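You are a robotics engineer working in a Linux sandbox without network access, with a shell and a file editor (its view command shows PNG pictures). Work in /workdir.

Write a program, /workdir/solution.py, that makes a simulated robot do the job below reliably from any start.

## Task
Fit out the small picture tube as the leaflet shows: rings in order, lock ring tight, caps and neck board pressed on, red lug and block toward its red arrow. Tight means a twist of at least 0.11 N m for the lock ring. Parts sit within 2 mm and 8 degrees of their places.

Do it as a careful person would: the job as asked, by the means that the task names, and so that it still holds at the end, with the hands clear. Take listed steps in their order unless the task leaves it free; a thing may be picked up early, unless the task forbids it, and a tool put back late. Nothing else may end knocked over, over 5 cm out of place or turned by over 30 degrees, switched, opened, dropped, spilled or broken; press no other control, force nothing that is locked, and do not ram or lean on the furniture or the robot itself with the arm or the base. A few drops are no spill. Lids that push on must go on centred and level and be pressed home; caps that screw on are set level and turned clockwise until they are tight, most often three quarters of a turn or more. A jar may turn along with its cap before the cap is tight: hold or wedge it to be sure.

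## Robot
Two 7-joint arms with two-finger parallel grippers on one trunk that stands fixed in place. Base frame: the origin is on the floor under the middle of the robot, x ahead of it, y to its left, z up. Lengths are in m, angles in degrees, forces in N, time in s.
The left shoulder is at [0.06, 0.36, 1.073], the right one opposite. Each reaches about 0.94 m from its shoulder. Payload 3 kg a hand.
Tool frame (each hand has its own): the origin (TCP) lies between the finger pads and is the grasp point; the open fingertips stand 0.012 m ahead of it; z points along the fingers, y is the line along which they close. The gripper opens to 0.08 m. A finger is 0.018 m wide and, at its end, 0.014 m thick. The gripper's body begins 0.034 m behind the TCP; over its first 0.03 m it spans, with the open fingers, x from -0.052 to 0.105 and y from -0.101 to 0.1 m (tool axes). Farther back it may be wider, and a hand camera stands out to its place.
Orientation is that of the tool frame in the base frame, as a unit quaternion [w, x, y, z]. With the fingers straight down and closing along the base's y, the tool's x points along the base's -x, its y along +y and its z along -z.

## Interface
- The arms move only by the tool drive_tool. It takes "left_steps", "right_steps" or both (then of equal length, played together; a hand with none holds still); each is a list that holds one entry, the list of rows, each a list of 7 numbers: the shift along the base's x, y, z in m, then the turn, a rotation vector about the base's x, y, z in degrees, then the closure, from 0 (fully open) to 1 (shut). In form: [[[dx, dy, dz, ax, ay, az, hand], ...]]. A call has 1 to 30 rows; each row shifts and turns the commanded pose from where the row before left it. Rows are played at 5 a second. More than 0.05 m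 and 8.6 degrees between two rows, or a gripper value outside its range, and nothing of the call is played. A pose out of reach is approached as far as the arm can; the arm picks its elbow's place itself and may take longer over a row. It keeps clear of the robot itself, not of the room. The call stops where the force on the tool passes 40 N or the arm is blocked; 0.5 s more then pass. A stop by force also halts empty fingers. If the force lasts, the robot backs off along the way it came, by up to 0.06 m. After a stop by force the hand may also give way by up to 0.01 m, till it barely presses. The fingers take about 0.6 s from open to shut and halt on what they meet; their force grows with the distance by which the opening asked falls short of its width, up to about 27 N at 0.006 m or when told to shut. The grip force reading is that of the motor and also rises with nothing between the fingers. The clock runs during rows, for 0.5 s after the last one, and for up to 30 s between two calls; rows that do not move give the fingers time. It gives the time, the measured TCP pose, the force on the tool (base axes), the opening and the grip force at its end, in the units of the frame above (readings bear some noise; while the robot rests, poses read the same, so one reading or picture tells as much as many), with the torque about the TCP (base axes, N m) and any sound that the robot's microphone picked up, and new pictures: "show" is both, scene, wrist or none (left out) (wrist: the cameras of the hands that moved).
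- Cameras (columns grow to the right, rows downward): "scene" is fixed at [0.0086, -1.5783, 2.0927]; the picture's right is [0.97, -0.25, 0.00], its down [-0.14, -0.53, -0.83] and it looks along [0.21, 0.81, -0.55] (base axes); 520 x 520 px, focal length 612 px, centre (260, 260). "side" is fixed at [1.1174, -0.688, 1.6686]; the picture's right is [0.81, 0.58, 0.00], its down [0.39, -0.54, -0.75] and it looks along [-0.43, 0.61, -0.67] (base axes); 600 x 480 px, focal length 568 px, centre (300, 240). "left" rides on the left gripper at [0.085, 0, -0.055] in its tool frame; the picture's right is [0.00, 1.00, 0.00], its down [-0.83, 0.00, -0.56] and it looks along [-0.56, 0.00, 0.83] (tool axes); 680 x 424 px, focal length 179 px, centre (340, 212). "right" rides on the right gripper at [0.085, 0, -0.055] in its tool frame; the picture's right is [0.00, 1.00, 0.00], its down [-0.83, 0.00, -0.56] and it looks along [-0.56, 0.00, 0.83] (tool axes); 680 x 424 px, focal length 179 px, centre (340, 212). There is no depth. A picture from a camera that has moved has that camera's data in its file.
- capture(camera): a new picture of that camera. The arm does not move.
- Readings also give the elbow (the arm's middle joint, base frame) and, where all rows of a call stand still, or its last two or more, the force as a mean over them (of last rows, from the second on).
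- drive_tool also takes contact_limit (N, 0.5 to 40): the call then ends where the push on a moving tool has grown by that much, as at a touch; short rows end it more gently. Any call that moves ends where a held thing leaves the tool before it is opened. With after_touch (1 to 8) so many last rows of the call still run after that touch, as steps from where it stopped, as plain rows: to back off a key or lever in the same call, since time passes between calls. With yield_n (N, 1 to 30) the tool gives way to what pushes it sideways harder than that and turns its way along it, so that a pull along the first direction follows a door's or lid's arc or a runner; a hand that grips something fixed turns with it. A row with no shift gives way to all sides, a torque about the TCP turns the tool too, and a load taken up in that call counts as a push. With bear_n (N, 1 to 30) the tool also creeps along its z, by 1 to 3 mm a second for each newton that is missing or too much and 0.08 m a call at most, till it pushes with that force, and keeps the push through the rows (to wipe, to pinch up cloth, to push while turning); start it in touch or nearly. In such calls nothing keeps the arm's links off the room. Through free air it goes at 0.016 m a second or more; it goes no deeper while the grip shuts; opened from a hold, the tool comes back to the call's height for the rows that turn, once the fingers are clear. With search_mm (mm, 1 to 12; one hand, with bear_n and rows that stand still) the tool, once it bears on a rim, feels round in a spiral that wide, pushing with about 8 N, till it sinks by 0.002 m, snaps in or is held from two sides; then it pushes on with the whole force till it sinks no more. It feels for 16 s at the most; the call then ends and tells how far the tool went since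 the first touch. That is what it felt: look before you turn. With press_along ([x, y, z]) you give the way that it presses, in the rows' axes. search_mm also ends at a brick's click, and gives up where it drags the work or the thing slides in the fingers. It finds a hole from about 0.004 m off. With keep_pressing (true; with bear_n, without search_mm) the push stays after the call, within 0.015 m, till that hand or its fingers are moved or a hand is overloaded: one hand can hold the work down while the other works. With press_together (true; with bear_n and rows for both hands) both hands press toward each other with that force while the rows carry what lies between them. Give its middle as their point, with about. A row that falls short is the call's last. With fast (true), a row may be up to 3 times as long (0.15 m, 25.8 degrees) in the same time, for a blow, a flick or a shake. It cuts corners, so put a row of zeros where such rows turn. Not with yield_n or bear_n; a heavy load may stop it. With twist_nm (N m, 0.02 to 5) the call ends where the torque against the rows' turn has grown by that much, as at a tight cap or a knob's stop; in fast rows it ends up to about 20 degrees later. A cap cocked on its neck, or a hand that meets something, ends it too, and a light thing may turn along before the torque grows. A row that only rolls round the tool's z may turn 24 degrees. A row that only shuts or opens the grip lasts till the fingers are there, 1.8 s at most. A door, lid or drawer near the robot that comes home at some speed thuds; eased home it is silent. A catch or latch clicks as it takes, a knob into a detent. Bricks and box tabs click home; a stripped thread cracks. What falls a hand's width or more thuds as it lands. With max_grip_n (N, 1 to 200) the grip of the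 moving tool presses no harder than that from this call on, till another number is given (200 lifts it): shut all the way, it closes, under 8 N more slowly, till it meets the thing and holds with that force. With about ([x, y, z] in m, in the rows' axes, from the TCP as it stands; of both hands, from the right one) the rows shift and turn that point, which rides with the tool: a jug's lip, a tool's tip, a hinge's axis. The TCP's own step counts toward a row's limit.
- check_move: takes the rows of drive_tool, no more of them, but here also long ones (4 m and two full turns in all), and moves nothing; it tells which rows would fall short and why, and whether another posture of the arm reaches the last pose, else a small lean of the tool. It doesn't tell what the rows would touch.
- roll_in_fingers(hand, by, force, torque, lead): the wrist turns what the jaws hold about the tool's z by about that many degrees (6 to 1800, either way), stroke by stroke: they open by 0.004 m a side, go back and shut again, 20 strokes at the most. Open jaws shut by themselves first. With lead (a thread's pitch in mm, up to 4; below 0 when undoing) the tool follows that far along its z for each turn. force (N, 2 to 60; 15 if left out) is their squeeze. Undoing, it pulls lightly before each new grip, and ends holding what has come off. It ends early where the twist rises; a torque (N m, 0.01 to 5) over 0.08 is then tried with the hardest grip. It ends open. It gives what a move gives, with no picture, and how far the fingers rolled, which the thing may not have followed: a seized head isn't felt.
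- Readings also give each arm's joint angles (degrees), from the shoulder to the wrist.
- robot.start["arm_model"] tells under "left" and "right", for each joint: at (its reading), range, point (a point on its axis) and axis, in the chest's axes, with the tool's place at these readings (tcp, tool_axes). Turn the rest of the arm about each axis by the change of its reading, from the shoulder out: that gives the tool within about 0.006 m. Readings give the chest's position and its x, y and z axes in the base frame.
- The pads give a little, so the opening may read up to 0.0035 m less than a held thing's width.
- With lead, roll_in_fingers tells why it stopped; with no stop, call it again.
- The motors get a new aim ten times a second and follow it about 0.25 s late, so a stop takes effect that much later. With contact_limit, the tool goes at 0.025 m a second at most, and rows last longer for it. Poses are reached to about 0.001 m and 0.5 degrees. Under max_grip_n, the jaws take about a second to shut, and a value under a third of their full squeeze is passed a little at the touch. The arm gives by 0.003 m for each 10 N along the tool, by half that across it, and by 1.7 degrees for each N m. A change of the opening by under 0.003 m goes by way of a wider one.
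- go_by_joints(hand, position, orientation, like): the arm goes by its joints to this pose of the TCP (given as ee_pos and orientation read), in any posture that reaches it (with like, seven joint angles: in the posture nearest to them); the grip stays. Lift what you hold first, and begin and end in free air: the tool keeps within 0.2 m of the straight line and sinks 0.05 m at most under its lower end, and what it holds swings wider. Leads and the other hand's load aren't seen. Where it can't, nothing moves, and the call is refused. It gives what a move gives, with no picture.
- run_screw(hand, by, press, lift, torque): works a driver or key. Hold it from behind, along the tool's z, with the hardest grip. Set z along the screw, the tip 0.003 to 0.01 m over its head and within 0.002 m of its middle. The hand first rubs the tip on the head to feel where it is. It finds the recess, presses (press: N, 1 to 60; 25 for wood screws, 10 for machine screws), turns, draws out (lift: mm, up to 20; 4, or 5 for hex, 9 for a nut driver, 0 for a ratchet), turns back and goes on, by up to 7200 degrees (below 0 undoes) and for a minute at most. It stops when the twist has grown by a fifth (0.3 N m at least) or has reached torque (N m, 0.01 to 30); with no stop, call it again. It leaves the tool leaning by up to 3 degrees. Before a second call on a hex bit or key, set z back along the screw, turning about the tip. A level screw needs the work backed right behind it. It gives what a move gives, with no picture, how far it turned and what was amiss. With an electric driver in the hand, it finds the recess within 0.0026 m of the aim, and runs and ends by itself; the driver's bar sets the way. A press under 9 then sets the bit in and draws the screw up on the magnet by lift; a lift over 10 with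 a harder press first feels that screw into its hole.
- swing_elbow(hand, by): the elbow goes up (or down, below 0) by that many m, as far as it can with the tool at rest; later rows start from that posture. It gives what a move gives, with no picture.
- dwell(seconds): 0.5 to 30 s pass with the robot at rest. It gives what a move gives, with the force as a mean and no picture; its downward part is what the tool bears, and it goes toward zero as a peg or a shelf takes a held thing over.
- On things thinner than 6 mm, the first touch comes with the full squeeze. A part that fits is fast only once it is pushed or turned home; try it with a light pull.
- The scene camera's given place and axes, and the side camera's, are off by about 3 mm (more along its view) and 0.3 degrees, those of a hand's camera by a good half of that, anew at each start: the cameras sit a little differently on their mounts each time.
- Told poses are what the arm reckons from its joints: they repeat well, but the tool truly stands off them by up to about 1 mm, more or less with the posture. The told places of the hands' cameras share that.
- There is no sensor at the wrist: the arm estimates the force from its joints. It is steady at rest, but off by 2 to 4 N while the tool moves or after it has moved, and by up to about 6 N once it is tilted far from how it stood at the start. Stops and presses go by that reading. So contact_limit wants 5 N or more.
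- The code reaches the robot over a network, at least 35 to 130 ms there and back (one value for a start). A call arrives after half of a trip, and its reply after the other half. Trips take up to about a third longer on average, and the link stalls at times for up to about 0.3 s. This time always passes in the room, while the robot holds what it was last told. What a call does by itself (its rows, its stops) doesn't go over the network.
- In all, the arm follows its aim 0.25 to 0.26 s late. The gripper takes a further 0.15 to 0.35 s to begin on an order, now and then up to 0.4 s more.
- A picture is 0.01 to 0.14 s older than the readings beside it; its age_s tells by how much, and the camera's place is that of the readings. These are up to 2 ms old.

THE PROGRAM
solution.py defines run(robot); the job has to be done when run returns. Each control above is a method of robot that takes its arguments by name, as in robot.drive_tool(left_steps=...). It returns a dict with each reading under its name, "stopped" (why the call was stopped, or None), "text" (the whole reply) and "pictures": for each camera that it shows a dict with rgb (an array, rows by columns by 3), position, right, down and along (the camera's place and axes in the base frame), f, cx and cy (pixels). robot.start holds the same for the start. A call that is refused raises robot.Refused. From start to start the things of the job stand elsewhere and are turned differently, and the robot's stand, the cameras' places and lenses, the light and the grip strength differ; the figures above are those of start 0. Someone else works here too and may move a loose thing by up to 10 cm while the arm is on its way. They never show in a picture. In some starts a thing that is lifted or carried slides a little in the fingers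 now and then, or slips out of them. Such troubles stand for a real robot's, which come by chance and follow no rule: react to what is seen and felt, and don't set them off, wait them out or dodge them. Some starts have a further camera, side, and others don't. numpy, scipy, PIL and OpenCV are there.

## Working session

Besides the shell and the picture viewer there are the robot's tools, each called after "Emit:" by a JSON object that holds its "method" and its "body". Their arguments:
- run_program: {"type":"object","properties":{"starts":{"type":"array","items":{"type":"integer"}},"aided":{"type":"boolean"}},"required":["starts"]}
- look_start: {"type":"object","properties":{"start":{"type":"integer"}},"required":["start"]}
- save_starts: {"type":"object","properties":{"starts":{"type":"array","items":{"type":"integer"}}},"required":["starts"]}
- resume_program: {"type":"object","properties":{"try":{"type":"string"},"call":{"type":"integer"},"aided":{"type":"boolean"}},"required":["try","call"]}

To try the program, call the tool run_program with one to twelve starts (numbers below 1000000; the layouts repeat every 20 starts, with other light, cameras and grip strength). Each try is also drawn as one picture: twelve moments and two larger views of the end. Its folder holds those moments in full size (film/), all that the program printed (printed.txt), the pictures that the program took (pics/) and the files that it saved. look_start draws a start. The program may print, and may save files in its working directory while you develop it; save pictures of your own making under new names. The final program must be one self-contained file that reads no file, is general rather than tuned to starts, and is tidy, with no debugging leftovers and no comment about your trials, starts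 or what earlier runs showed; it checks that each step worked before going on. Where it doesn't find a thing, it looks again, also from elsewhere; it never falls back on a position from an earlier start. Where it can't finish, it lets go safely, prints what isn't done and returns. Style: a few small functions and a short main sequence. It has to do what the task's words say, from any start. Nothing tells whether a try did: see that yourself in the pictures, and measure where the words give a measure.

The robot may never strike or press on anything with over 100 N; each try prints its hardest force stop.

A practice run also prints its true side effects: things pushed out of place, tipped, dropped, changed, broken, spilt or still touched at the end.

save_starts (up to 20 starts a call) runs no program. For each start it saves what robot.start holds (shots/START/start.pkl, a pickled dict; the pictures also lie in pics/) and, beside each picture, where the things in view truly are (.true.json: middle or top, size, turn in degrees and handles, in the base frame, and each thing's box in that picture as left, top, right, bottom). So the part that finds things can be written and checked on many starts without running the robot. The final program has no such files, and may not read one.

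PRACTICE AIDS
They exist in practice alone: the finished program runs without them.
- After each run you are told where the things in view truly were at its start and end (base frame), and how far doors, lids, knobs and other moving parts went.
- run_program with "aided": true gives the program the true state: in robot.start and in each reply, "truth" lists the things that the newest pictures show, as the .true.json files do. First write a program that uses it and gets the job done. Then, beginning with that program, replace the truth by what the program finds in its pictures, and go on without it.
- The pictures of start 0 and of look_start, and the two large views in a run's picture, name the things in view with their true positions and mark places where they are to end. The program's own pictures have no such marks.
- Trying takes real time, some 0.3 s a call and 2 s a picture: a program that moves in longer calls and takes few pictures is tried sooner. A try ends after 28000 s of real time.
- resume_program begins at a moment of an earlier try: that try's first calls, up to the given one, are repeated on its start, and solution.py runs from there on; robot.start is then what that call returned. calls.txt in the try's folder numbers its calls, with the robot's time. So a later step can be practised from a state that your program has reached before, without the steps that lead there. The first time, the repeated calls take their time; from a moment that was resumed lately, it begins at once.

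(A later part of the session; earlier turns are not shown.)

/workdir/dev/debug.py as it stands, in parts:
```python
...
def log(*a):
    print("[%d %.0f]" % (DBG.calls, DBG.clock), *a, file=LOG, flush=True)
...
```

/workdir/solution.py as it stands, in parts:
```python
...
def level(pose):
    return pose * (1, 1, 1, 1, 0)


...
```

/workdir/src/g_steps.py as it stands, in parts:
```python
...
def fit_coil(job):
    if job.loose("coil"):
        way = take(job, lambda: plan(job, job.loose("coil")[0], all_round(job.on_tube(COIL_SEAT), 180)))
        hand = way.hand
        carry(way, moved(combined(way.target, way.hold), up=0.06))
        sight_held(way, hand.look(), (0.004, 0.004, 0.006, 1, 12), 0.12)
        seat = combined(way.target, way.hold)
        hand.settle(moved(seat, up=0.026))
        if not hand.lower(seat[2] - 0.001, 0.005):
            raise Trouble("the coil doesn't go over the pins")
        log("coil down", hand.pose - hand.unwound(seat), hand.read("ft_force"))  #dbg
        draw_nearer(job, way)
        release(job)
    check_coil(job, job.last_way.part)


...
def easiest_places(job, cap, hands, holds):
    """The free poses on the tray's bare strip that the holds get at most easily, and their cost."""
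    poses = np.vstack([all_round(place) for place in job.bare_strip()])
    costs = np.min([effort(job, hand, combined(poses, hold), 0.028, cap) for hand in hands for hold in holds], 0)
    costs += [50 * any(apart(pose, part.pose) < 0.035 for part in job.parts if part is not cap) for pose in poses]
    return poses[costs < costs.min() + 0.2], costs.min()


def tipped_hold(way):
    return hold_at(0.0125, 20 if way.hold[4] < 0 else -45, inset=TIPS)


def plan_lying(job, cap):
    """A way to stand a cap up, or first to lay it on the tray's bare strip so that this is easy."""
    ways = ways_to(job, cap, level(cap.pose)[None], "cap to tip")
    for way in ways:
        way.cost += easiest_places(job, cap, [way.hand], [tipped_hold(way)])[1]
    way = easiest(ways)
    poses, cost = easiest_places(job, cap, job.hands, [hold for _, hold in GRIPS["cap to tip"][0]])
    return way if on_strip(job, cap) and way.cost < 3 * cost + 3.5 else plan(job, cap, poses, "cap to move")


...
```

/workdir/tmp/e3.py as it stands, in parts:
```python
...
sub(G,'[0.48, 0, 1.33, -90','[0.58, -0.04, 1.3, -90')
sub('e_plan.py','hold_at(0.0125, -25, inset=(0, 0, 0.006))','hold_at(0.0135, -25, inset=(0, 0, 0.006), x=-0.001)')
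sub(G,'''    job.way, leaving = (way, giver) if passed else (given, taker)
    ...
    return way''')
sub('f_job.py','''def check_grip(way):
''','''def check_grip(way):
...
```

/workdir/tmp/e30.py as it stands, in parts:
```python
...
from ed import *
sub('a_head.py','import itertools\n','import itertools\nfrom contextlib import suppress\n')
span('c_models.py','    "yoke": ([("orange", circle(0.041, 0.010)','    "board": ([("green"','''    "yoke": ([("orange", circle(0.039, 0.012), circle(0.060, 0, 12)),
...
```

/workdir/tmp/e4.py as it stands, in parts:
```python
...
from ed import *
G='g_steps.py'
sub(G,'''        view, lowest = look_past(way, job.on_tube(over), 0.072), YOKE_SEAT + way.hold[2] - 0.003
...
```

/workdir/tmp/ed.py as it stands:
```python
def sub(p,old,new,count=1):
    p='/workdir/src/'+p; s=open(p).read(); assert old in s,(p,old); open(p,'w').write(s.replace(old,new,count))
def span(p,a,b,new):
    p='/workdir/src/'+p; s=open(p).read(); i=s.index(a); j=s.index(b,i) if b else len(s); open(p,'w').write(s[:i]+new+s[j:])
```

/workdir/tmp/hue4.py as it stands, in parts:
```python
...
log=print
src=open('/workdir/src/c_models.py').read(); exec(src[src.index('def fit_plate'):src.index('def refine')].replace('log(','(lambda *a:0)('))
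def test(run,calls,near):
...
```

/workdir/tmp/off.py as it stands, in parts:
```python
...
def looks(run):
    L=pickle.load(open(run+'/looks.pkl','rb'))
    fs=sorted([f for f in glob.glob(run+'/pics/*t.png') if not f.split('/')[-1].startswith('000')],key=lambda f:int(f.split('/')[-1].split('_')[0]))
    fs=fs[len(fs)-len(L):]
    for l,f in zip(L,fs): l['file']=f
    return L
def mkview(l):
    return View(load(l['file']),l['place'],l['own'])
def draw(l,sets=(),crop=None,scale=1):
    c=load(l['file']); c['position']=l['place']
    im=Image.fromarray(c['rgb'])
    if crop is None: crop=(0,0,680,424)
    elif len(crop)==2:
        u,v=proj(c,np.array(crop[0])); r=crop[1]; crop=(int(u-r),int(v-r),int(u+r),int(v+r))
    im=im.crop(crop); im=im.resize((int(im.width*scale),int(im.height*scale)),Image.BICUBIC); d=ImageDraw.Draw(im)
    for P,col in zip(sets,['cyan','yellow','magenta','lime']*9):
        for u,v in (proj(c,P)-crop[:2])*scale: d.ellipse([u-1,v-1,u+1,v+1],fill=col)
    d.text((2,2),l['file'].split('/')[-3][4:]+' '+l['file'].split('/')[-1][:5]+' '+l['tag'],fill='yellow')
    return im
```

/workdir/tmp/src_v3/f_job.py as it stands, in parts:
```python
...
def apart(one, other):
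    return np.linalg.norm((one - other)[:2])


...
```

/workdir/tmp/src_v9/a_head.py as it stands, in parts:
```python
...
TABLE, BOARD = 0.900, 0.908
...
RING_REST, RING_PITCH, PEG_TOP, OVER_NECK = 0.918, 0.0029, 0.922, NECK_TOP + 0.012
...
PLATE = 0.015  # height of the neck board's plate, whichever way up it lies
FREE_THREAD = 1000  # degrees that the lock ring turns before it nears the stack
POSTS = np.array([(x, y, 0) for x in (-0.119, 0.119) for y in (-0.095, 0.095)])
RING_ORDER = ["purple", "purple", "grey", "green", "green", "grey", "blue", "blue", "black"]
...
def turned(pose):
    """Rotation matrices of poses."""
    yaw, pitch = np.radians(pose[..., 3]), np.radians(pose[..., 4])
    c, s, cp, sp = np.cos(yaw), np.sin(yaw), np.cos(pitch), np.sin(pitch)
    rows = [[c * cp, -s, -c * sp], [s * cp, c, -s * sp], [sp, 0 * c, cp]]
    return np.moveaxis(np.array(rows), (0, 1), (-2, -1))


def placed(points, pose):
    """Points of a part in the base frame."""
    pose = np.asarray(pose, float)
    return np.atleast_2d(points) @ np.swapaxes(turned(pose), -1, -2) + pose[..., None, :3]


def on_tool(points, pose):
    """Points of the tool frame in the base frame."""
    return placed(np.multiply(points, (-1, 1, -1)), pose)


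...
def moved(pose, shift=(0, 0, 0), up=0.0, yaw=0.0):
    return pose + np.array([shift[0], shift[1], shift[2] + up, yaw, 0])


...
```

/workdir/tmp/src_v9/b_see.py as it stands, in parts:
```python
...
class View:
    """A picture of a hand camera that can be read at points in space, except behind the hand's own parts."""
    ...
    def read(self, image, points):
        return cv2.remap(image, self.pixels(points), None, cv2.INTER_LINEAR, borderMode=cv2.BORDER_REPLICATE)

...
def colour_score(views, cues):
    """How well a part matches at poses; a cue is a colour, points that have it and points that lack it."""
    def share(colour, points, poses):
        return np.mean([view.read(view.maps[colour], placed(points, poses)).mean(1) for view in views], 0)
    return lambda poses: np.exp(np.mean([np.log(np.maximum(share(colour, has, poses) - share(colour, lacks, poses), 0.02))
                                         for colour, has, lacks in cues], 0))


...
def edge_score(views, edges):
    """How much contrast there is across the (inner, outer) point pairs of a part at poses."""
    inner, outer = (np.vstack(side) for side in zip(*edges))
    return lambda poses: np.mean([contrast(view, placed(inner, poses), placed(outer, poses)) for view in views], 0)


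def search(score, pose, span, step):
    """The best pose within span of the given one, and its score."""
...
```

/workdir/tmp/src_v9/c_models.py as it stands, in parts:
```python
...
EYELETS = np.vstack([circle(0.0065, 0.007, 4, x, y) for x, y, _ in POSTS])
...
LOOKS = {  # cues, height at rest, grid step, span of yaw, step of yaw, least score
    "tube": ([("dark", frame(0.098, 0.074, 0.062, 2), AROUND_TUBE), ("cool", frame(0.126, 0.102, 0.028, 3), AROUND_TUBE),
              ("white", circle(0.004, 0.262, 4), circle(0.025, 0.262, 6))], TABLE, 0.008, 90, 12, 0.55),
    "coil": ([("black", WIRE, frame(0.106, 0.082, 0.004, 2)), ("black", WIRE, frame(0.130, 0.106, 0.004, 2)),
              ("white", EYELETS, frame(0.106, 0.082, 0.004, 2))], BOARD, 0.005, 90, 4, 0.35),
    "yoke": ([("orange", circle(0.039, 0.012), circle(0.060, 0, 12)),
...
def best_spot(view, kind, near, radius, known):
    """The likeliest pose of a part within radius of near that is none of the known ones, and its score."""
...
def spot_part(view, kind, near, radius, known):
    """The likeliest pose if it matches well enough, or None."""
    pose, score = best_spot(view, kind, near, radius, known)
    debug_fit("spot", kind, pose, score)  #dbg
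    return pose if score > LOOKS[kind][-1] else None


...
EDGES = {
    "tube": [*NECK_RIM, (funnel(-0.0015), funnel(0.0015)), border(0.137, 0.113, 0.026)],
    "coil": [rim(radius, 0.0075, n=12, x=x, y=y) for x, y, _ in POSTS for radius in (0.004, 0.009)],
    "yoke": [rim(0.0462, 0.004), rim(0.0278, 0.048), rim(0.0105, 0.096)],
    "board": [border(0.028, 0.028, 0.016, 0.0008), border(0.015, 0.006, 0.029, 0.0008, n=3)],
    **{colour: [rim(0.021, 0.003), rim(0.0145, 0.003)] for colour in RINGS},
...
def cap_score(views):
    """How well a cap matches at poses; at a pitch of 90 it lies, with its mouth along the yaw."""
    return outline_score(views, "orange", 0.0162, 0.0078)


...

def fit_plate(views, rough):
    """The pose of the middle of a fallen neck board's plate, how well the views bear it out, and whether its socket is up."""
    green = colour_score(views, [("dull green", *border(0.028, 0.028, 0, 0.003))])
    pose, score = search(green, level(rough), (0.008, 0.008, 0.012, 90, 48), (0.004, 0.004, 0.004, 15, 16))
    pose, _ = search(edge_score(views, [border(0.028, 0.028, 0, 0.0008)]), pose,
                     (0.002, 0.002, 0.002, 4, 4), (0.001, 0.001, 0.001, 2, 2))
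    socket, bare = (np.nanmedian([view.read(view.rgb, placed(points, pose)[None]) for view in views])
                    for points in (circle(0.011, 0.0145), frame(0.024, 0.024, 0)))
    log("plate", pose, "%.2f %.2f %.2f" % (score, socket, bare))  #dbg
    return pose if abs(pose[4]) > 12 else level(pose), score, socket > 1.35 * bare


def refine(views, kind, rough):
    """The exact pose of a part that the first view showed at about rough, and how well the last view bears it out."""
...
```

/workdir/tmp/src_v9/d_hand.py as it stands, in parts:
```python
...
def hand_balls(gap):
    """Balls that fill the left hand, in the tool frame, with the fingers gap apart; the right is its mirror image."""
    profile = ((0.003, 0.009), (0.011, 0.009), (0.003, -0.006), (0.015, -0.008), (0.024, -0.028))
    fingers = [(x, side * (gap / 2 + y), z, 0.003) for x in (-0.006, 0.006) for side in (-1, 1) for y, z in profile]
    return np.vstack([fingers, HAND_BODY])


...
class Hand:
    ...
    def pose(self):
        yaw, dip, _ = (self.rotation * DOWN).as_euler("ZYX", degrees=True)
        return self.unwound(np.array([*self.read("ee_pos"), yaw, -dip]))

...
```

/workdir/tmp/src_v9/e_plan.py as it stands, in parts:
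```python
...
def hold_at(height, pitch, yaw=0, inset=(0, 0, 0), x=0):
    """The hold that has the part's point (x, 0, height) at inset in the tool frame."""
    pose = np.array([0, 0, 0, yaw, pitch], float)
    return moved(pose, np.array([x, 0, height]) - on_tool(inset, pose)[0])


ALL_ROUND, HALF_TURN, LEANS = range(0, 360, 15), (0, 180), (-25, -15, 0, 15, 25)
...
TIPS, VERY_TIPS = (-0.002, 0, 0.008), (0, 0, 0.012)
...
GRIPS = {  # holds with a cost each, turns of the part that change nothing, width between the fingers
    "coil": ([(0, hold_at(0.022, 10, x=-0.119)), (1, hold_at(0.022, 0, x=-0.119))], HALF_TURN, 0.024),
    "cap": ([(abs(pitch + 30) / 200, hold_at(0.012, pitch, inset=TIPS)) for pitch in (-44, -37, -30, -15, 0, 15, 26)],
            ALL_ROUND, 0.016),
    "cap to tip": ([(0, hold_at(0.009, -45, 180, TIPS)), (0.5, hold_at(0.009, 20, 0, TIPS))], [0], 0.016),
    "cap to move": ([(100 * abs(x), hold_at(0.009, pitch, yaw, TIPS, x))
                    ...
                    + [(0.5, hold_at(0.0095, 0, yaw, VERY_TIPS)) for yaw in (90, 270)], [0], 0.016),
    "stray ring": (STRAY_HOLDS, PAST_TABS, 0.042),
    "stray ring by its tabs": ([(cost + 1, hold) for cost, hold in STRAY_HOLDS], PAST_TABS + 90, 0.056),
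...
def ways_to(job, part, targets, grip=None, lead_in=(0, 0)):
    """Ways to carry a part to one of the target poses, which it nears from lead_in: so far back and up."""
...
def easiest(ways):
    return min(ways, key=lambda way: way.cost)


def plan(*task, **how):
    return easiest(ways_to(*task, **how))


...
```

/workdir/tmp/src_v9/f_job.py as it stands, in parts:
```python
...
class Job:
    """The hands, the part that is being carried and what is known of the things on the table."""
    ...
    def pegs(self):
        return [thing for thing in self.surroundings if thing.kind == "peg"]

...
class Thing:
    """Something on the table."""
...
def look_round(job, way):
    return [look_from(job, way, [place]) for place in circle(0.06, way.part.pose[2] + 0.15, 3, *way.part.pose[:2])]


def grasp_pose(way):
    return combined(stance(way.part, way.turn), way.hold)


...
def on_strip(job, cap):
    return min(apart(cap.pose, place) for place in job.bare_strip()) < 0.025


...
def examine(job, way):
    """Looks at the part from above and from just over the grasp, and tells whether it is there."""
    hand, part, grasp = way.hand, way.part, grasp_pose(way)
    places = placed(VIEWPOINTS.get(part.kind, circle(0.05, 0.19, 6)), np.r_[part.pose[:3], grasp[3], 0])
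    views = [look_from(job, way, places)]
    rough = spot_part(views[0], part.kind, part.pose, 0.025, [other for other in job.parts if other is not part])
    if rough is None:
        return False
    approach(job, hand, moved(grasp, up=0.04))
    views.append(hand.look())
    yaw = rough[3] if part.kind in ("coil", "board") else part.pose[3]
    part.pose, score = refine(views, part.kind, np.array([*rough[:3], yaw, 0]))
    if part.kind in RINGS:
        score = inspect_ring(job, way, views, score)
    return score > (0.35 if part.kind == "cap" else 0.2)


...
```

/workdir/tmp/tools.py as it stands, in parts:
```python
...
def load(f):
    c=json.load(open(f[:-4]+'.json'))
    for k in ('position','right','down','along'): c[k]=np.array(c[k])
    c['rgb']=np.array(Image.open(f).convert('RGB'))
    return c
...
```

```bash
cd /workdir && cat > tmp/cl.py <<'EOF'
exec(open('/workdir/tmp/off.py').read())
def pics(run): return sorted([f for f in glob.glob(f'runs/{run}/pics/*t.png') if not f.split('/')[-1].startswith('000')],key=lambda f:int(f.split('/')[-1].split('_')[0]))
def vw(f):
    p=load(f); return View(p,np.array(p['position']))
def lk(f): return dict(file=f,place=np.array(load(f)['position']),tag='')
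def sheet(ims,n,name):
    w,h=ims[0].size; out=Image.new('RGB',(w*n,h*((len(ims)+n-1)//n)))
    for i,im in enumerate(ims): out.paste(im,(i%n*w,i//n*h))
    out.save(name)
EOF
cat > tmp/a150.py <<'EOF'
exec(open('/workdir/tmp/cl.py').read())
true=np.array([0.522,0.542,0.908,-83,0])
F=pics('036_start150')
for f in F[4:16]:
    v=vw(f); p,s=best_spot(v,'coil',true[:2],0.025,[]); q,e=search(edge_score([v],EDGES['coil']),true,(0.005,0.005,0,2,0),(0.001,0.001,1,1,1))
    print(f[-14:],v.place.round(2),(p-true).round(3),'%.2f'%s,(q-true).round(3),'%.2f'%e)
sheet([draw(lk(f),[placed(EYELETS,true)]) for f in F[6:10]],2,'tmp/a150.png')
for run in ('036_start147','036_start155'):
    print(run,[(f.split('/')[-1][:-8].replace('_',''),*np.round(load(f)['position'],2).tolist()) for f in pics(run)[8:52]])
EOF
python3 tmp/a150.py
```

```text
/038_right.png [ 0.51 -0.06  1.32] [0.001 0.005 0.    0.5   0.   ] 0.57 [0.001 0.006 0.    0.375 0.   ] 0.25
s/048_left.png [0.51 0.52 1.32] [ 0.001 -0.001  0.     0.125  0.   ] 0.60 [ 0.001 -0.001  0.     0.406  0.   ] 0.19
s/052_left.png [0.52 0.49 1.21] [0.001 0.    0.    0.375 0.   ] 0.78 [0.001 0.001 0.    0.406 0.   ] 0.31
s/058_left.png [0.49 0.75 1.01] [0.001 0.003 0.    2.25  0.   ] 0.64 [0.003 0.004 0.    2.156 0.   ] 0.22
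s/064_left.png [0.48 0.54 1.32] [ 0.002 -0.001  0.     0.375  0.   ] 0.62 [ 0.002 -0.001  0.     0.312  0.   ] 0.18
s/068_left.png [0.52 0.49 1.21] [ 0.001 -0.     0.     0.375  0.   ] 0.78 [0.001 0.001 0.    0.406 0.   ] 0.30
s/074_left.png [0.49 0.76 1.01] [0.002 0.001 0.    0.75  0.   ] 0.65 [0.003 0.004 0.    2.125 0.   ] 0.21
s/080_left.png [0.48 0.54 1.32] [ 0.001 -0.001  0.     0.375  0.   ] 0.60 [ 0.002 -0.001  0.     0.312  0.   ] 0.17
s/083_left.png [0.52 0.49 1.21] [ 0.001 -0.     0.     0.375  0.   ] 0.79 [0.002 0.001 0.    0.438 0.   ] 0.29
s/089_left.png [0.49 0.75 1.01] [0.001 0.002 0.    0.5   0.   ] 0.67 [0.003 0.004 0.    2.094 0.   ] 0.22
s/095_left.png [0.48 0.54 1.32] [ 0.001 -0.001  0.     0.375  0.   ] 0.61 [ 0.001 -0.001  0.     0.375  0.   ] 0.18
s/099_left.png [0.52 0.49 1.21] [0.001 0.    0.    0.5   0.   ] 0.78 [0.001 0.001 0.    0.406 0.   ] 0.29
036_start147 [('074', 0.48, 0.27, 1.08), ('089', 0.65, 0.26, 1.32), ('098', 0.75, 0.07, 1.07), ('101', 0.8, -0.03, 1.05), ('111r', 0.72, -0.09, 1.07), ('114r', 0.81, -0.01, 1.04), ('140', 0.47, -0.06, 1.07), ('143', 0.55, -0.15, 1.05), ('161', 0.54, 0.39, 1.11), ('180r', 0.58, -0.21, 1.07), ('183r', 0.66, -0.21, 1.05), ('196r', 0.54, 0.19, 1.12), ('213', 0.77, -0.1, 1.07), ('216', 0.77, -0.19, 1.06), ('225r', 0.71, -0.17, 1.32), ('233', 0.57, -0.05, 1.08), ('237', 0.62, -0.17, 1.04), ('243', 0.61, -0.23, 1.08), ('250', 0.51, -0.04, 1.08), ('253', 0.48, -0.17, 1.08), ('256', 0.63, -0.21, 0.99), ('274', 0.57, -0.05, 1.08), ('277', 0.62, -0.17, 1.04), ('290', 0.73, 0.31, 1.1), ('304r', 0.8, -0.18, 1.07), ('307r', 0.76, -0.26, 1.06), ('311r', 0.82, -0.2, 1.07), ('314r', 0.76, -0.27, 1.05), ('333', 0.66, 0.26, 1.32), ('341r', 0.82, -0.2, 1.07), ('347r', 0.72, -0.14, 0.98), ('353r', 0.74, -0.26, 1.32), ('358r',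 0.67, -0.22, 1.07), ('364r', 0.74, -0.14, 0.97), ('369r', 0.82, -0.2, 1.07), ('374r', 0.73, -0.14, 0.98), ('381r', 0.73, -0.26, 1.32), ('386r', 0.66, -0.22, 1.07), ('391r', 0.74, -0.14, 0.97), ('398r', 0.82, -0.2, 1.07), ('403r', 0.72, -0.14, 0.98), ('410r', 0.74, -0.26, 1.32), ('415r', 0.67, -0.22, 1.07), ('420r', 0.74, -0.14, 0.97)]
036_start155 [('062', 0.69, 0.65, 1.01), ('075', 0.71, 0.35, 1.08), ('089', 0.71, 0.13, 1.32), ('100r', 0.54, -0.36, 1.07), ('103r', 0.64, -0.37, 1.06), ('125', 0.71, 0.13, 1.32), ('134r', 0.58, -0.35, 1.32), ('140r', 0.58, -0.31, 1.07), ('143r', 0.64, -0.36, 1.05), ('157r', 0.84, 0.01, 1.11), ('171r', 0.59, -0.33, 1.07), ('174r', 0.65, -0.38, 1.06), ('185r', 0.62, 0.25, 1.12), ('198r', 0.56, -0.33, 1.07), ('201r', 0.64, -0.38, 1.06), ('204r', 0.72, -0.33, 1.07), ('208r', 0.65, -0.38, 1.05), ('233', 0.66, -0.2, 1.08), ('236', 0.68, -0.31, 1.06), ('239', 0.71, -0.3, 1.08), ('242', 0.58, -0.2, 1.08), ('251r', 0.57, -0.33, 1.08), ('254r', 0.69, -0.32, 1.04), ('275', 0.71, 0.13, 1.32), ('283r', 0.57, -0.28, 1.32), ('289r', 0.65, -0.31, 1.07), ('292r', 0.57, -0.25, 1.01), ('295r', 0.67, -0.14, 1.08), ('298r', 0.56, -0.18, 0.98), ('301r', 0.65, -0.32, 1.08), ('305r', 0.57, -0.25, 1.02), ('308r', 0.66, -0.14, 1.08), ('311r', 0.56, -0.18, 0.98), ('314r', 0.65, -0.32, 1.08), ('317r', 0.57, -0.26, 1.02), ('320r', 0.67, -0.15, 1.08), ('324r', 0.57, -0.17, 0.98), ('336', 0.71, 0.13, 1.32), ('345r', 0.65, -0.32, 1.08), ('348r', 0.58, -0.25, 1.02), ('351r', 0.68, -0.14, 1.08), ('354r', 0.6, -0.19, 1.05), ('358r', 0.68, -0.31, 1.08), ('361r', 0.59, -0.28, 1.02)]
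```

View /workdir/tmp/a150.png

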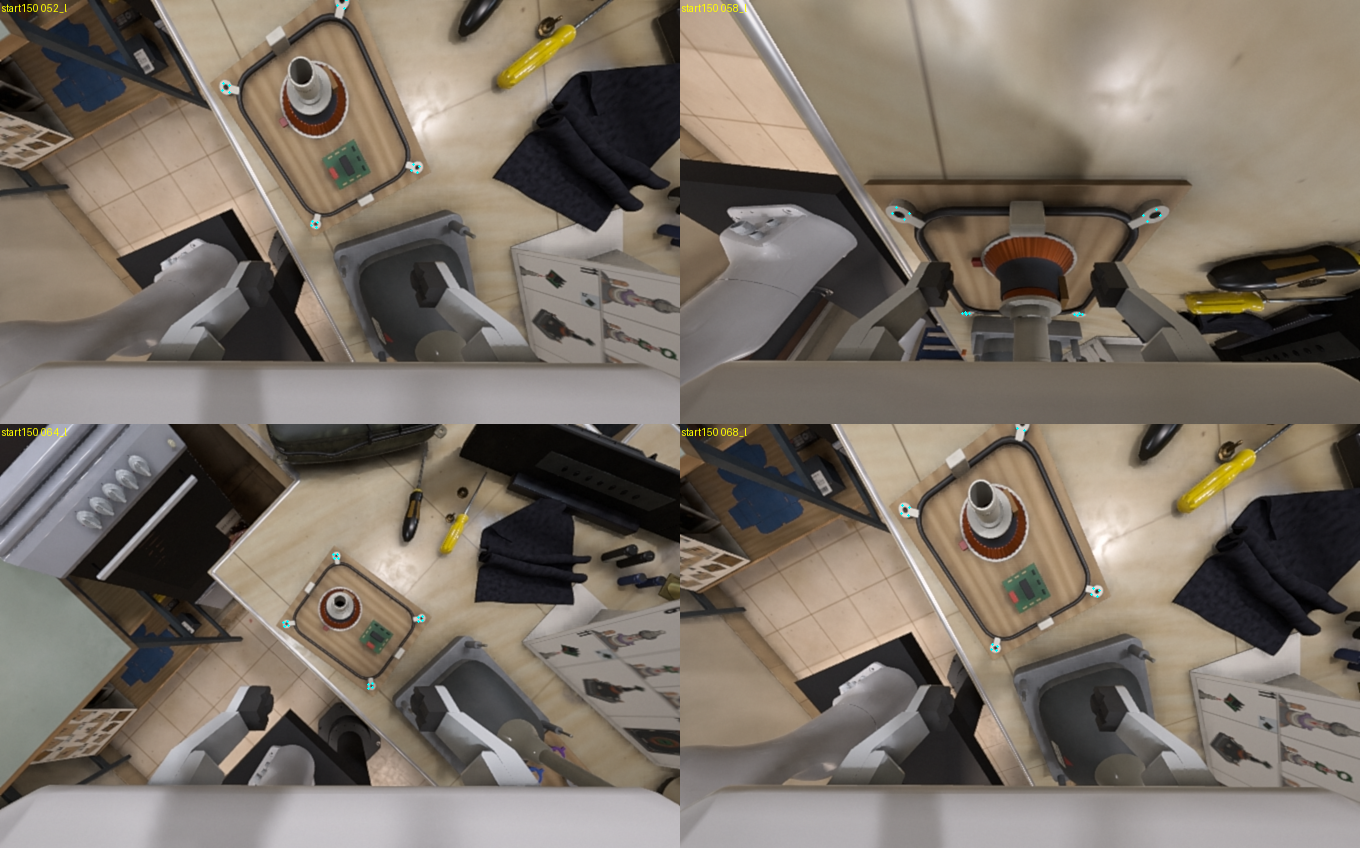

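```bash
cd /workdir && cat > tmp/a147.py <<'EOF'
exec(open('/workdir/tmp/cl.py').read())
def pick(run,ns): return [f for f in pics(run) if int(f.split('/')[-1].split('_')[0]) in ns]
sheet([draw(lk(f),[],(120,0,560,300),1) for f in pick('036_start147',(213,216,225,304,307,311,314,341,347,353,358,364))],3,'tmp/a147.png')
c=np.array([0.652,-0.229,0.918])
sheet([draw(lk(f),[],(c,45),3.6) for f in pick('036_start155',(283,289,292,295,298,345,348,351))],4,'tmp/a155.png')
EOF
python3 tmp/a147.py; awk '$1>=280 && $1<=345' runs/036_start147/calls.txt | awk '{printf "%s:%s:%s ", $1,$2,substr($4,1,3)}'
```

```text
280:500.5:dri 281:502.7:dri 282:505.7:dri 283:506.5:dri 284:508.0:dri 285:514.6:dri 286:515.4:dri 287:516.6:dri 288:519.1:go_ 289:520.2:dri 290:521.3:dwe 291:521.4:cap 292:524.8:dri 293:528.2:dri 294:529.0:dri 295:530.3:dri 296:534.5:dri 297:537.1:dri 298:538.2:dwe 299:538.4:cap 300:540.4:dri 301:546.9:dri 302:548.9:dri 303:550.0:dwe 304:550.1:cap 305:553.0:dri 306:560.4:dri 307:561.8:dri 308:562.7:dri 309:563.8:dwe 310:563.9:cap 311:566.2:dri 312:569.9:dri 313:571.7:dri 314:572.8:dwe 315:573.0:cap 316:574.9:dri 317:580.2:dri 318:582.4:dri 319:583.6:dwe 320:583.7:cap 321:588.3:dri 322:595.1:dri 323:597.1:dri 324:598.2:dwe 325:598.3:cap 326:600.3:dri 327:606.9:dri 328:608.9:dri 329:610.1:dwe 330:610.2:cap 331:612.3:dri 332:618.9:dri 333:620.4:dri 334:621.2:dri 335:622.3:dwe 336:622.5:cap 337:624.9:dri 338:628.6:dri 339:630.4:dri 340:631.6:dwe 341:631.7:cap 342:633.6:dri 343:638.6:dri 344:640.6:dri 345:641.7:dwe 
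```

View /workdir/tmp/a147.png

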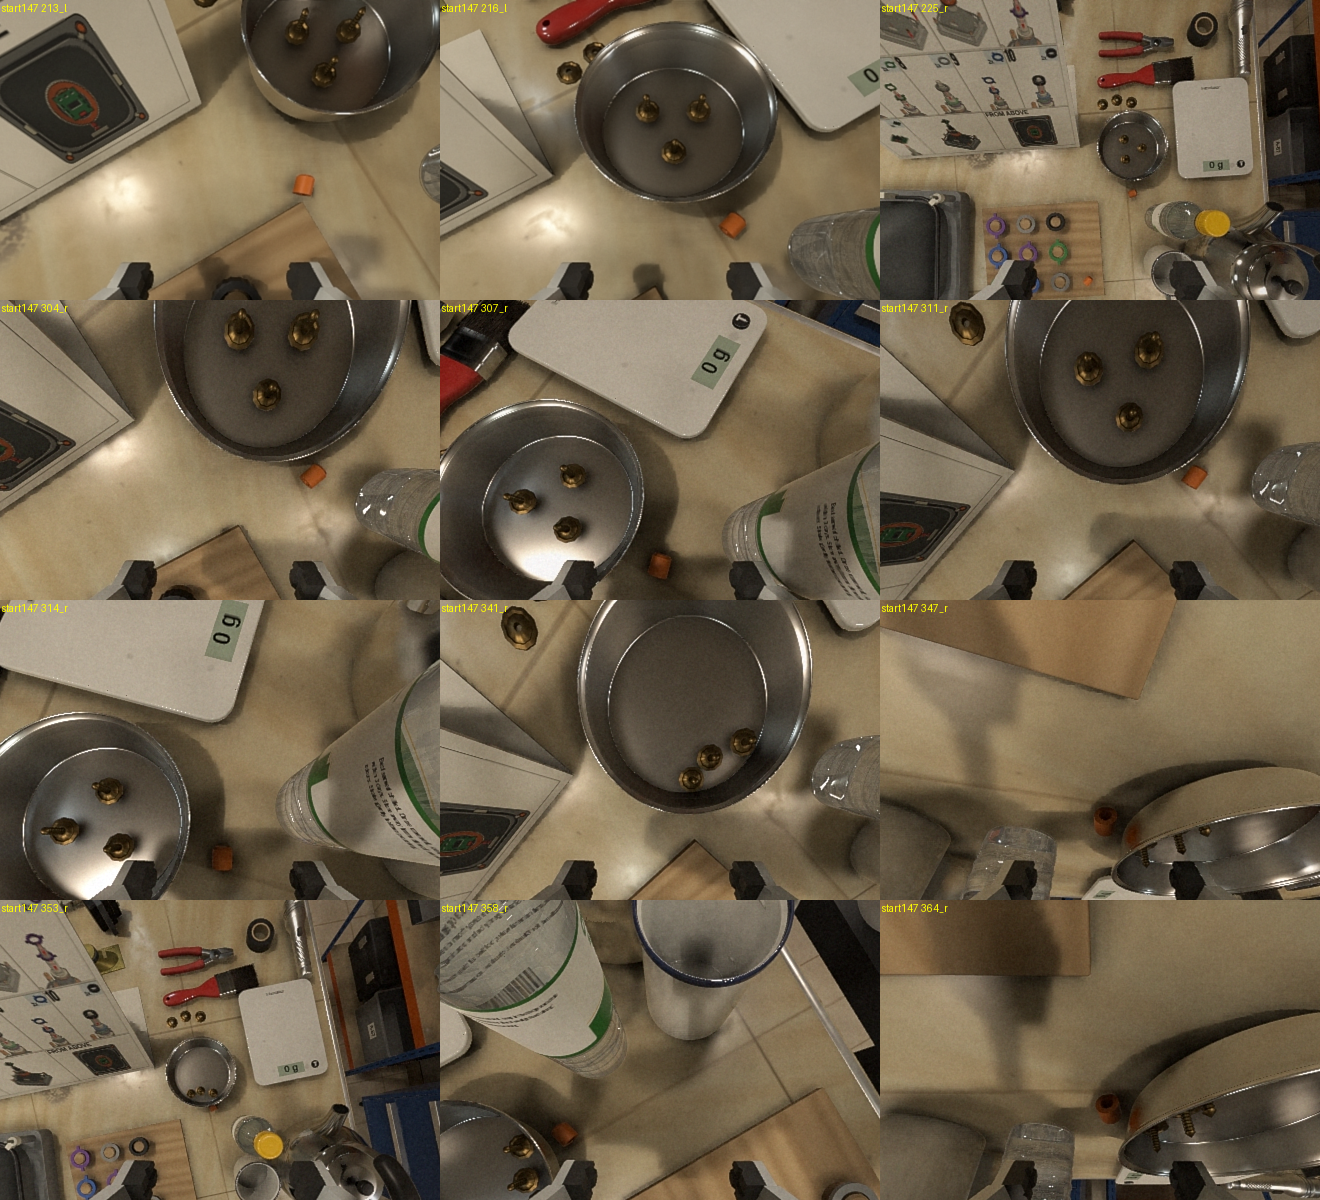

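View /workdir/tmp/a155.png

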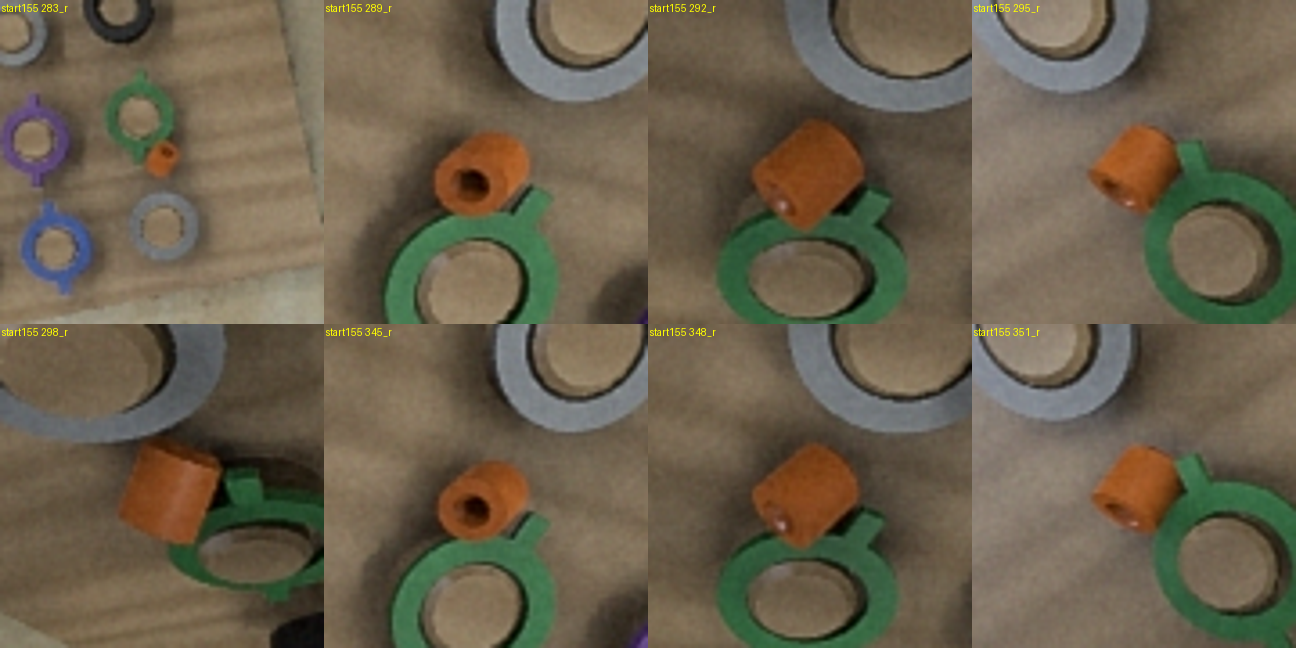

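```bash
cd /workdir && cat > tmp/f1.py <<'EOF'
exec(open('/workdir/tmp/cl.py').read())
import re
R=[]
def both(v,pose):
    f=colour_score([v],LOOKS['coil'][0][:2])
    b=[f(moved(pose,(r*np.cos(a),r*np.sin(a),0))[None])[0] for a in np.arange(0,6.28,0.52) for r in (0.02,0.035,0.06)]
    return f(pose[None])[0],max(b)
for run in sorted(glob.glob('runs/02[68]_start*')+glob.glob('runs/032_start*')):
    L={l['call']:l for l in looks(run)}
    for line in open(run+'/log.txt'):
        m=re.match(r'\[(\d+) \d+\] fine coil \[([^\]]*)\] ([\d.]+)',line)
        if m and int(m[1]) in L: R.append(both(mkview(L[int(m[1])]),np.array(m[2].split(),float)))
R=np.array(R); print(np.sort(R[:,0])[:8],np.sort(R[:,1])[::-1][:8])
F=pics('036_start150'); V=[vw(F[6]),vw(F[7])]
p,s=refine(V,'coil',np.array([0.523,0.542,0.908,-82.6,0])); print(p,s,both(V[1],p))
EOF
cat > tmp/f2.py <<'EOF'
exec(open('/workdir/tmp/cl.py').read())
F={int(f.split('/')[-1].split('_')[0]):f for f in pics('036_start155')}
def fit(views,rough):
    return search(cap_score(views), np.r_[rough[:2], BOARD + 0.003, 0, 45], (0.008, 0.008, 0.003, 180, 45), (0.002, 0.002, 0.003, 30, 15))
for ns in ((289,292),(295,298),(289,292,295),(289,292,295,298),(345,348,351,354),(301,305,308,314),(358,361,351)):
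    V=[vw(F[n]) for n in ns]; t=time.time()
    r,s=refine(V[:2],'cap',spot_part(V[0],'cap',np.array([0.652,-0.229,0.908]),0.025,[]))
    print(ns,r,'%.2f'%s,*fit(V,r),'%.1f'%(time.time()-t))
print('standing',*fit([vw(F[n]) for n in (140,143)],np.array([0.625,-0.353])),*fit([vw(F[n]) for n in (171,174)],np.array([0.661,-0.326])))
EOF
(python3 tmp/f1.py &  python3 tmp/f2.py; wait)
```

```text
[0.216  0.2774 0.2916 0.2928 0.297  0.3225 0.3271 0.3385] [0.3436 0.2605 0.2526 0.2525 0.2364 0.2355 0.2305 0.226 ]
[  0.5233   0.5428   0.908  -82.6      0.    ] 0.22418521 (np.float32(0.7403187), np.float32(0.27325523))
(289, 292) [  0.6555  -0.2286   0.908  -35.625   90.    ] 0.66 [  0.655   -0.2288   0.9085 122.8125  49.2188] 0.69418406 0.4
(295, 298) [  0.6553  -0.2298   0.908  -68.9062  90.    ] 0.45 [  0.6538  -0.2283   0.9095 121.875   49.2188] 0.6345165 0.4
(289, 292, 295) [  0.6555  -0.2286   0.908  -35.625   90.    ] 0.66 [  0.6544  -0.229    0.9092 121.875   48.75  ] 0.62844604 0.5
(289, 292, 295, 298) [  0.6555  -0.2286   0.908  -35.625   90.    ] 0.66 [  0.6545  -0.2288   0.909  122.8125  48.2812] 0.64829147 0.7
(345, 348, 351, 354) [  0.6554  -0.2287   0.908  -33.2812  90.    ] 0.68 [  0.6542  -0.229    0.9093 123.75    46.875 ] 0.63014406 0.7
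(301, 305, 308, 314) [  0.6556  -0.2287   0.908  -25.7812  90.    ] 0.68 [  0.6544  -0.2292   0.9093 118.125   44.5312] 0.61996824 0.7
(358, 361, 351) [  0.6557  -0.2289   0.908  -23.9062  90.    ] 0.68 [  0.6543  -0.2293   0.9095 118.125   44.0625] 0.5871292 0.5
standing [   0.6353   -0.3641    0.9022 -230.625    14.0625] 0.52871704 [  0.6686  -0.3164   0.9082 -90.      59.0625] 0.012310818
```

```bash
cd /workdir && python3 - <<'EOF'
import sys; sys.path.insert(0,'/workdir/tmp')
from ed import *
sub('c_models.py','def fit_plate(','''def fit_wedged(views, rough):
    """The pose of a cap among the rings, and its score. One that leans on a ring counts as lying, at its raised end."""
    outline = cap_score(views)
    plain = search(outline, rough, (0.002, 0.002, 0, 0, 0), (0.001, 0.001, 1, 1, 1))
    pose, score = search(outline, np.r_[rough[:2], BOARD + 0.003, 0, 60],
                         (0.008, 0.008, 0.003, 180, 30), (0.002, 0.002, 0.003, 30, 15))
    log("wedged", plain, pose, score)  #dbg
    if score < 1.05 * plain[1] or pose[4] < 20:
        return plain
    axis = turned(pose)[:, 2]
    return np.r_[pose[:3] + 0.006 * axis[2] * axis, pose[3], 90], score


def fit_plate(''')
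sub('f_job.py','''    return score > (0.35 if part.kind == "cap" else 0.2)
''','''    if part.kind == "cap" and 0.008 < min(apart(peg.pose, part.pose) for peg in job.pegs()) < 0.04:
        part.pose, score = fit_wedged(views + look_round(job, way), part.pose)
    return score > {"cap": 0.35, "coil": 0.15}.get(part.kind, 0.2) * 0.96 ** len(job.mishaps)
''')
sub('f_job.py','''and tells whether it is there."""
    hand, part, grasp''','''and tells whether it is there; a retry asks a little less."""
    hand, part, grasp''')
sub('g_steps.py','(0.004, 0.004, 0.006, 1, 12), 0.12)','(0.004, 0.004, 0.006, 1, 12), 0.1)')
EOF
cat > tmp/f3.py <<'EOF'
exec(open('/workdir/tmp/cl.py').read())
F={int(f.split('/')[-1].split('_')[0]):f for f in pics('036_start155')}
for ns in ((289,292,295,301,311),(295,298,289,314,320),(345,348,351,354),(301,305,308,314),(358,361,351),(295,298)):
    V=[vw(F[n]) for n in ns]
    r,s=refine(V[:2],'cap',spot_part(V[0],'cap',np.array([0.652,-0.229,0.908]),0.025,[]))
    print(ns,r,'plain %.2f'%search(cap_score(V), r, (0.002, 0.002, 0, 0, 0), (0.001, 0.001, 1, 1, 1))[1],*fit_wedged(V,r))
for ns,near in (((140,143),(0.625,-0.353,0.9)),((198,201,204,208),(0.664,-0.364,0.9)),((233,236,239,242),(0.61,-0.285,0.908))):
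    V=[vw(F[n]) for n in ns]; g=spot_part(V[0],'cap',np.array(near),0.06,[]); r,s=refine(V[:2],'cap',g); print(ns,r,s,*fit_wedged(V,r))
# what the planner does with the leaning cap
class R: start=pickle.load(open('shots/15/start.pkl','rb'))
job=Job(R); job.tube=Thing('tube',(0.707,0.133,0.9,-90,0)); job.parts=[job.tube]
P=[(0.68,-0.153),(0.748,-0.085),(0.612,-0.221),(0.612,-0.085),(0.68,-0.221),(0.748,-0.153),(0.68,-0.085),(0.612,-0.153),(0.748,-0.221)]
job.parts+=[Thing(k,(*p,RING_REST,0,0)) for k,p in zip(RING_ORDER,P)]
job.tray=Thing('tray',(0.68,-0.153,BOARD-0.005,0,0))
job.surroundings=[Thing("table",(0,0,TABLE-0.005,0,0)),job.tray,*(Thing('peg',(*p,RING_REST,0,0)) for p in P),Thing("clutter",(0,-0.41,TABLE,0,0)),Thing("leaflet",(0.85,0,TABLE,0,0))]
V=[vw(F[n]) for n in (289,292,295,301,311)]
cap=Thing('cap',fit_wedged(V,np.array([0.6555,-0.2286,0.908,-35,90]))[0]); job.parts.append(cap)
for k in range(4):
    w=plan_lying(job,cap); g=grasp_pose(w); print(w.grip,w.hand.name,'%.1f'%w.cost,w.hold,g); job.mishaps.append(g)
    if k==0:
        b=hand_balls(0.028)[:20]; draw(lk(F[289]),[on_tool(b[b[:,2]>0,:3],g),cap.pose[None,:3]+(0,0,0.008)],(cap.pose[:3],45),7).save('tmp/a155.png')
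EOF
python3 tmp/f3.py; ./mk.sh && python3 tmp/lint.py
```

```text
(289, 292, 295, 301, 311) [  0.6555  -0.2286   0.908  -35.625   90.    ] plain 0.49 [  0.6562  -0.2314   0.9115 122.8125  90.    ] 0.6480056
(295, 298, 289, 314, 320) [  0.6553  -0.2298   0.908  -68.9062  90.    ] plain 0.46 [  0.6558  -0.2313   0.9119 120.9375  90.    ] 0.60479355
(345, 348, 351, 354) [  0.6554  -0.2287   0.908  -33.2812  90.    ] plain 0.48 [  0.6558  -0.2314   0.9121 123.75    90.    ] 0.63014406
(301, 305, 308, 314) [  0.6556  -0.2287   0.908  -25.7812  90.    ] plain 0.48 [  0.6558  -0.2318   0.9124 118.125   90.    ] 0.61996824
(358, 361, 351) [  0.6557  -0.2289   0.908  -23.9062  90.    ] plain 0.45 [  0.6558  -0.232    0.9126 118.125   90.    ] 0.5871292
(295, 298) [  0.6553  -0.2298   0.908  -68.9062  90.    ] plain 0.50 [  0.6553  -0.2308   0.9121 121.875   90.    ] 0.6345165
(140, 143) [ 0.666  -0.3648  0.9     0.      0.    ] 0.7277129 [ 0.6656 -0.365   0.9     0.      0.    ] 0.67242754
(198, 201, 204, 208) [  0.6368  -0.364    0.9    -49.2188  90.    ] 0.6091204 [  0.6366  -0.3635   0.9    -49.2188  90.    ] 0.56077117
(233, 236, 239, 242) [  0.6378  -0.2857   0.908  -36.5625  90.    ] 0.64318764 [  0.638   -0.2859   0.908  -36.5625  90.    ] 0.5263212
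cap to move right 5.3 [  0.       0.       0.0215 270.       0.    ] [  0.6562  -0.2313   0.933  392.8125   0.    ]
cap to move right 8.1 [ 0.      0.      0.0215 90.      0.    ] [  0.6562  -0.2313   0.933  212.8125   0.    ]
cap to move right 9.3 [  0.       0.       0.0215 270.       0.    ] [  0.6562  -0.2313   0.933  392.8125   0.    ]
cap to move right 12.2 [ 0.      0.      0.0215 90.      0.    ] [  0.6562  -0.2313   0.933  212.8125   0.    ]
1541 solution.py
undefined []
unused ['__init__', 'run', '_']
long []
```

View /workdir/tmp/a155.png

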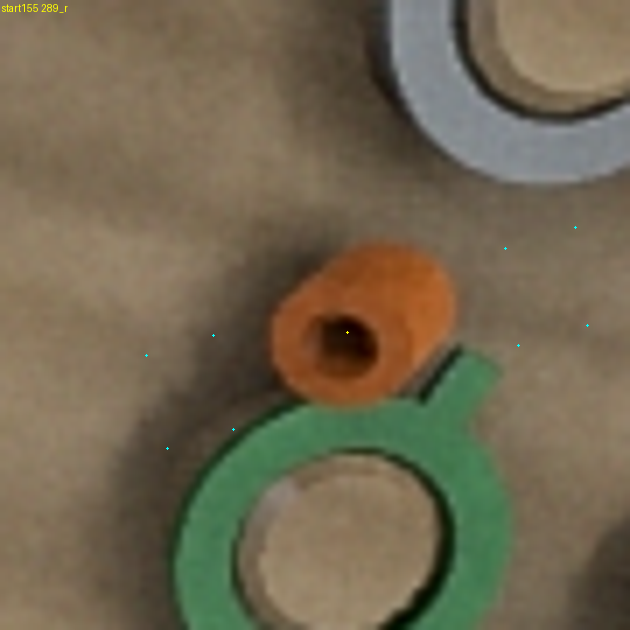

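```bash
cd /workdir && python3 - <<'EOF'
import sys; sys.path.insert(0,'/workdir/tmp')
from ed import *
sub('c_models.py','''One that leans on a ring counts as lying, at its raised end."""''','''One that leans on a ring is placed at its raised end."""''')
sub('c_models.py','pose[3], 90], score','pose[3], LEANING if abs(pose[4] - 90) > 20 else 90], score')
sub('a_head.py','FREE_THREAD =','LEANING = 45  # the pitch given to a cap that neither stands nor lies\nFREE_THREAD =')
sub('e_plan.py','''    "stray ring": (STRAY''','''    "leaning cap": ([(0, hold_at(0.0105, 0, yaw, VERY_TIPS)) for yaw in HALF_TURN], [0], 0.016),
    "stray ring": (STRAY''')
sub('g_steps.py','''    return way if on_strip(job, cap) and way.cost''','''    if cap.pose[4] == LEANING:
        return plan(job, cap, poses, "leaning cap")
    return way if on_strip(job, cap) and way.cost''')
EOF
python3 tmp/f3.py | tail -6; grep -n -A12 'def plan_lying' src/g_steps.py; ./mk.sh && python3 tmp/lint.py
```

```text
(198, 201, 204, 208) [  0.6368  -0.364    0.9    -49.2188  90.    ] 0.6091204 [  0.6366  -0.3635   0.9    -49.2188  90.    ] 0.56077117
(233, 236, 239, 242) [  0.6378  -0.2857   0.908  -36.5625  90.    ] 0.64318764 [  0.638   -0.2859   0.908  -36.5625  90.    ] 0.5263212
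leaning cap right 16.1 [0.     0.     0.0225 0.     0.    ] [  0.6562  -0.2313   0.934  122.8125   0.    ]
leaning cap right 16.1 [  0.       0.       0.0225 180.       0.    ] [  0.6562  -0.2313   0.934  302.8125   0.    ]
leaning cap right 20.1 [  0.       0.       0.0225 180.       0.    ] [  0.6562  -0.2313   0.934  302.8125   0.    ]
leaning cap right 20.2 [0.     0.     0.0225 0.     0.    ] [  0.6562  -0.2313   0.934  122.8125   0.    ]
121:def plan_lying(job, cap):
122-    """A way to stand a cap up, or first to lay it on the tray's bare strip so that this is easy."""
123-    ways = ways_to(job, cap, level(cap.pose)[None], "cap to tip")
124-    for way in ways:
125-        way.cost += easiest_places(job, cap, [way.hand], [tipped_hold(way)])[1]
126-    way = easiest(ways)
127-    poses, cost = easiest_places(job, cap, job.hands, [hold for _, hold in GRIPS["cap to tip"][0]])
128-    if cap.pose[4] == LEANING:
129-        return plan(job, cap, poses, "leaning cap")
130-    return way if on_strip(job, cap) and way.cost < 3 * cost + 3.5 else plan(job, cap, poses, "cap to move")
131-
132-
133-def next_cap(job):
1545 solution.py
undefined []
unused ['_', '__init__', 'run']
long []
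```

```bash
cd /workdir && python3 - <<'EOF'
import sys; sys.path.insert(0,'/workdir/tmp')
from ed import *
sub('e_plan.py','''([(0, hold_at(0.0105, 0, yaw, VERY_TIPS)) for yaw in HALF_TURN], [0], 0.016),''','''([(-8, hold_at(0.0105, 0, yaw, VERY_TIPS)) for yaw in HALF_TURN], [0], 0.016),  # may touch its ring''')
span('g_steps.py','    ways = ways_to(job, cap, level(cap.pose)[None], "cap to tip")','    return way if on_strip','''    poses, cost = easiest_places(job, cap, job.hands, [hold for _, hold in GRIPS["cap to tip"][0]])
    if cap.pose[4] == LEANING:
        return plan(job, cap, poses, "leaning cap")
    ways = ways_to(job, cap, level(cap.pose)[None], "cap to tip")
    for way in ways:
        way.cost += easiest_places(job, cap, [way.hand], [tipped_hold(way)])[1]
    way = easiest(ways)
''')
EOF
python3 tmp/f3.py | tail -2; ./mk.sh && python3 tmp/lint.py; rm -rf tmp/src_v10; cp -r src tmp/src_v10; cp solution.py tmp/solution_v10.py; diff tmp/solution_v9.py solution.py | grep -c '^[<>]'
```

```text
leaning cap right 12.1 [  0.       0.       0.0225 180.       0.    ] [  0.6562  -0.2313   0.934  302.8125   0.    ]
leaning cap right 12.2 [0.     0.     0.0225 0.     0.    ] [  0.6562  -0.2313   0.934  122.8125   0.    ]
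1545 solution.py
undefined []
unused ['__init__', '_', 'run']
long []
26
```

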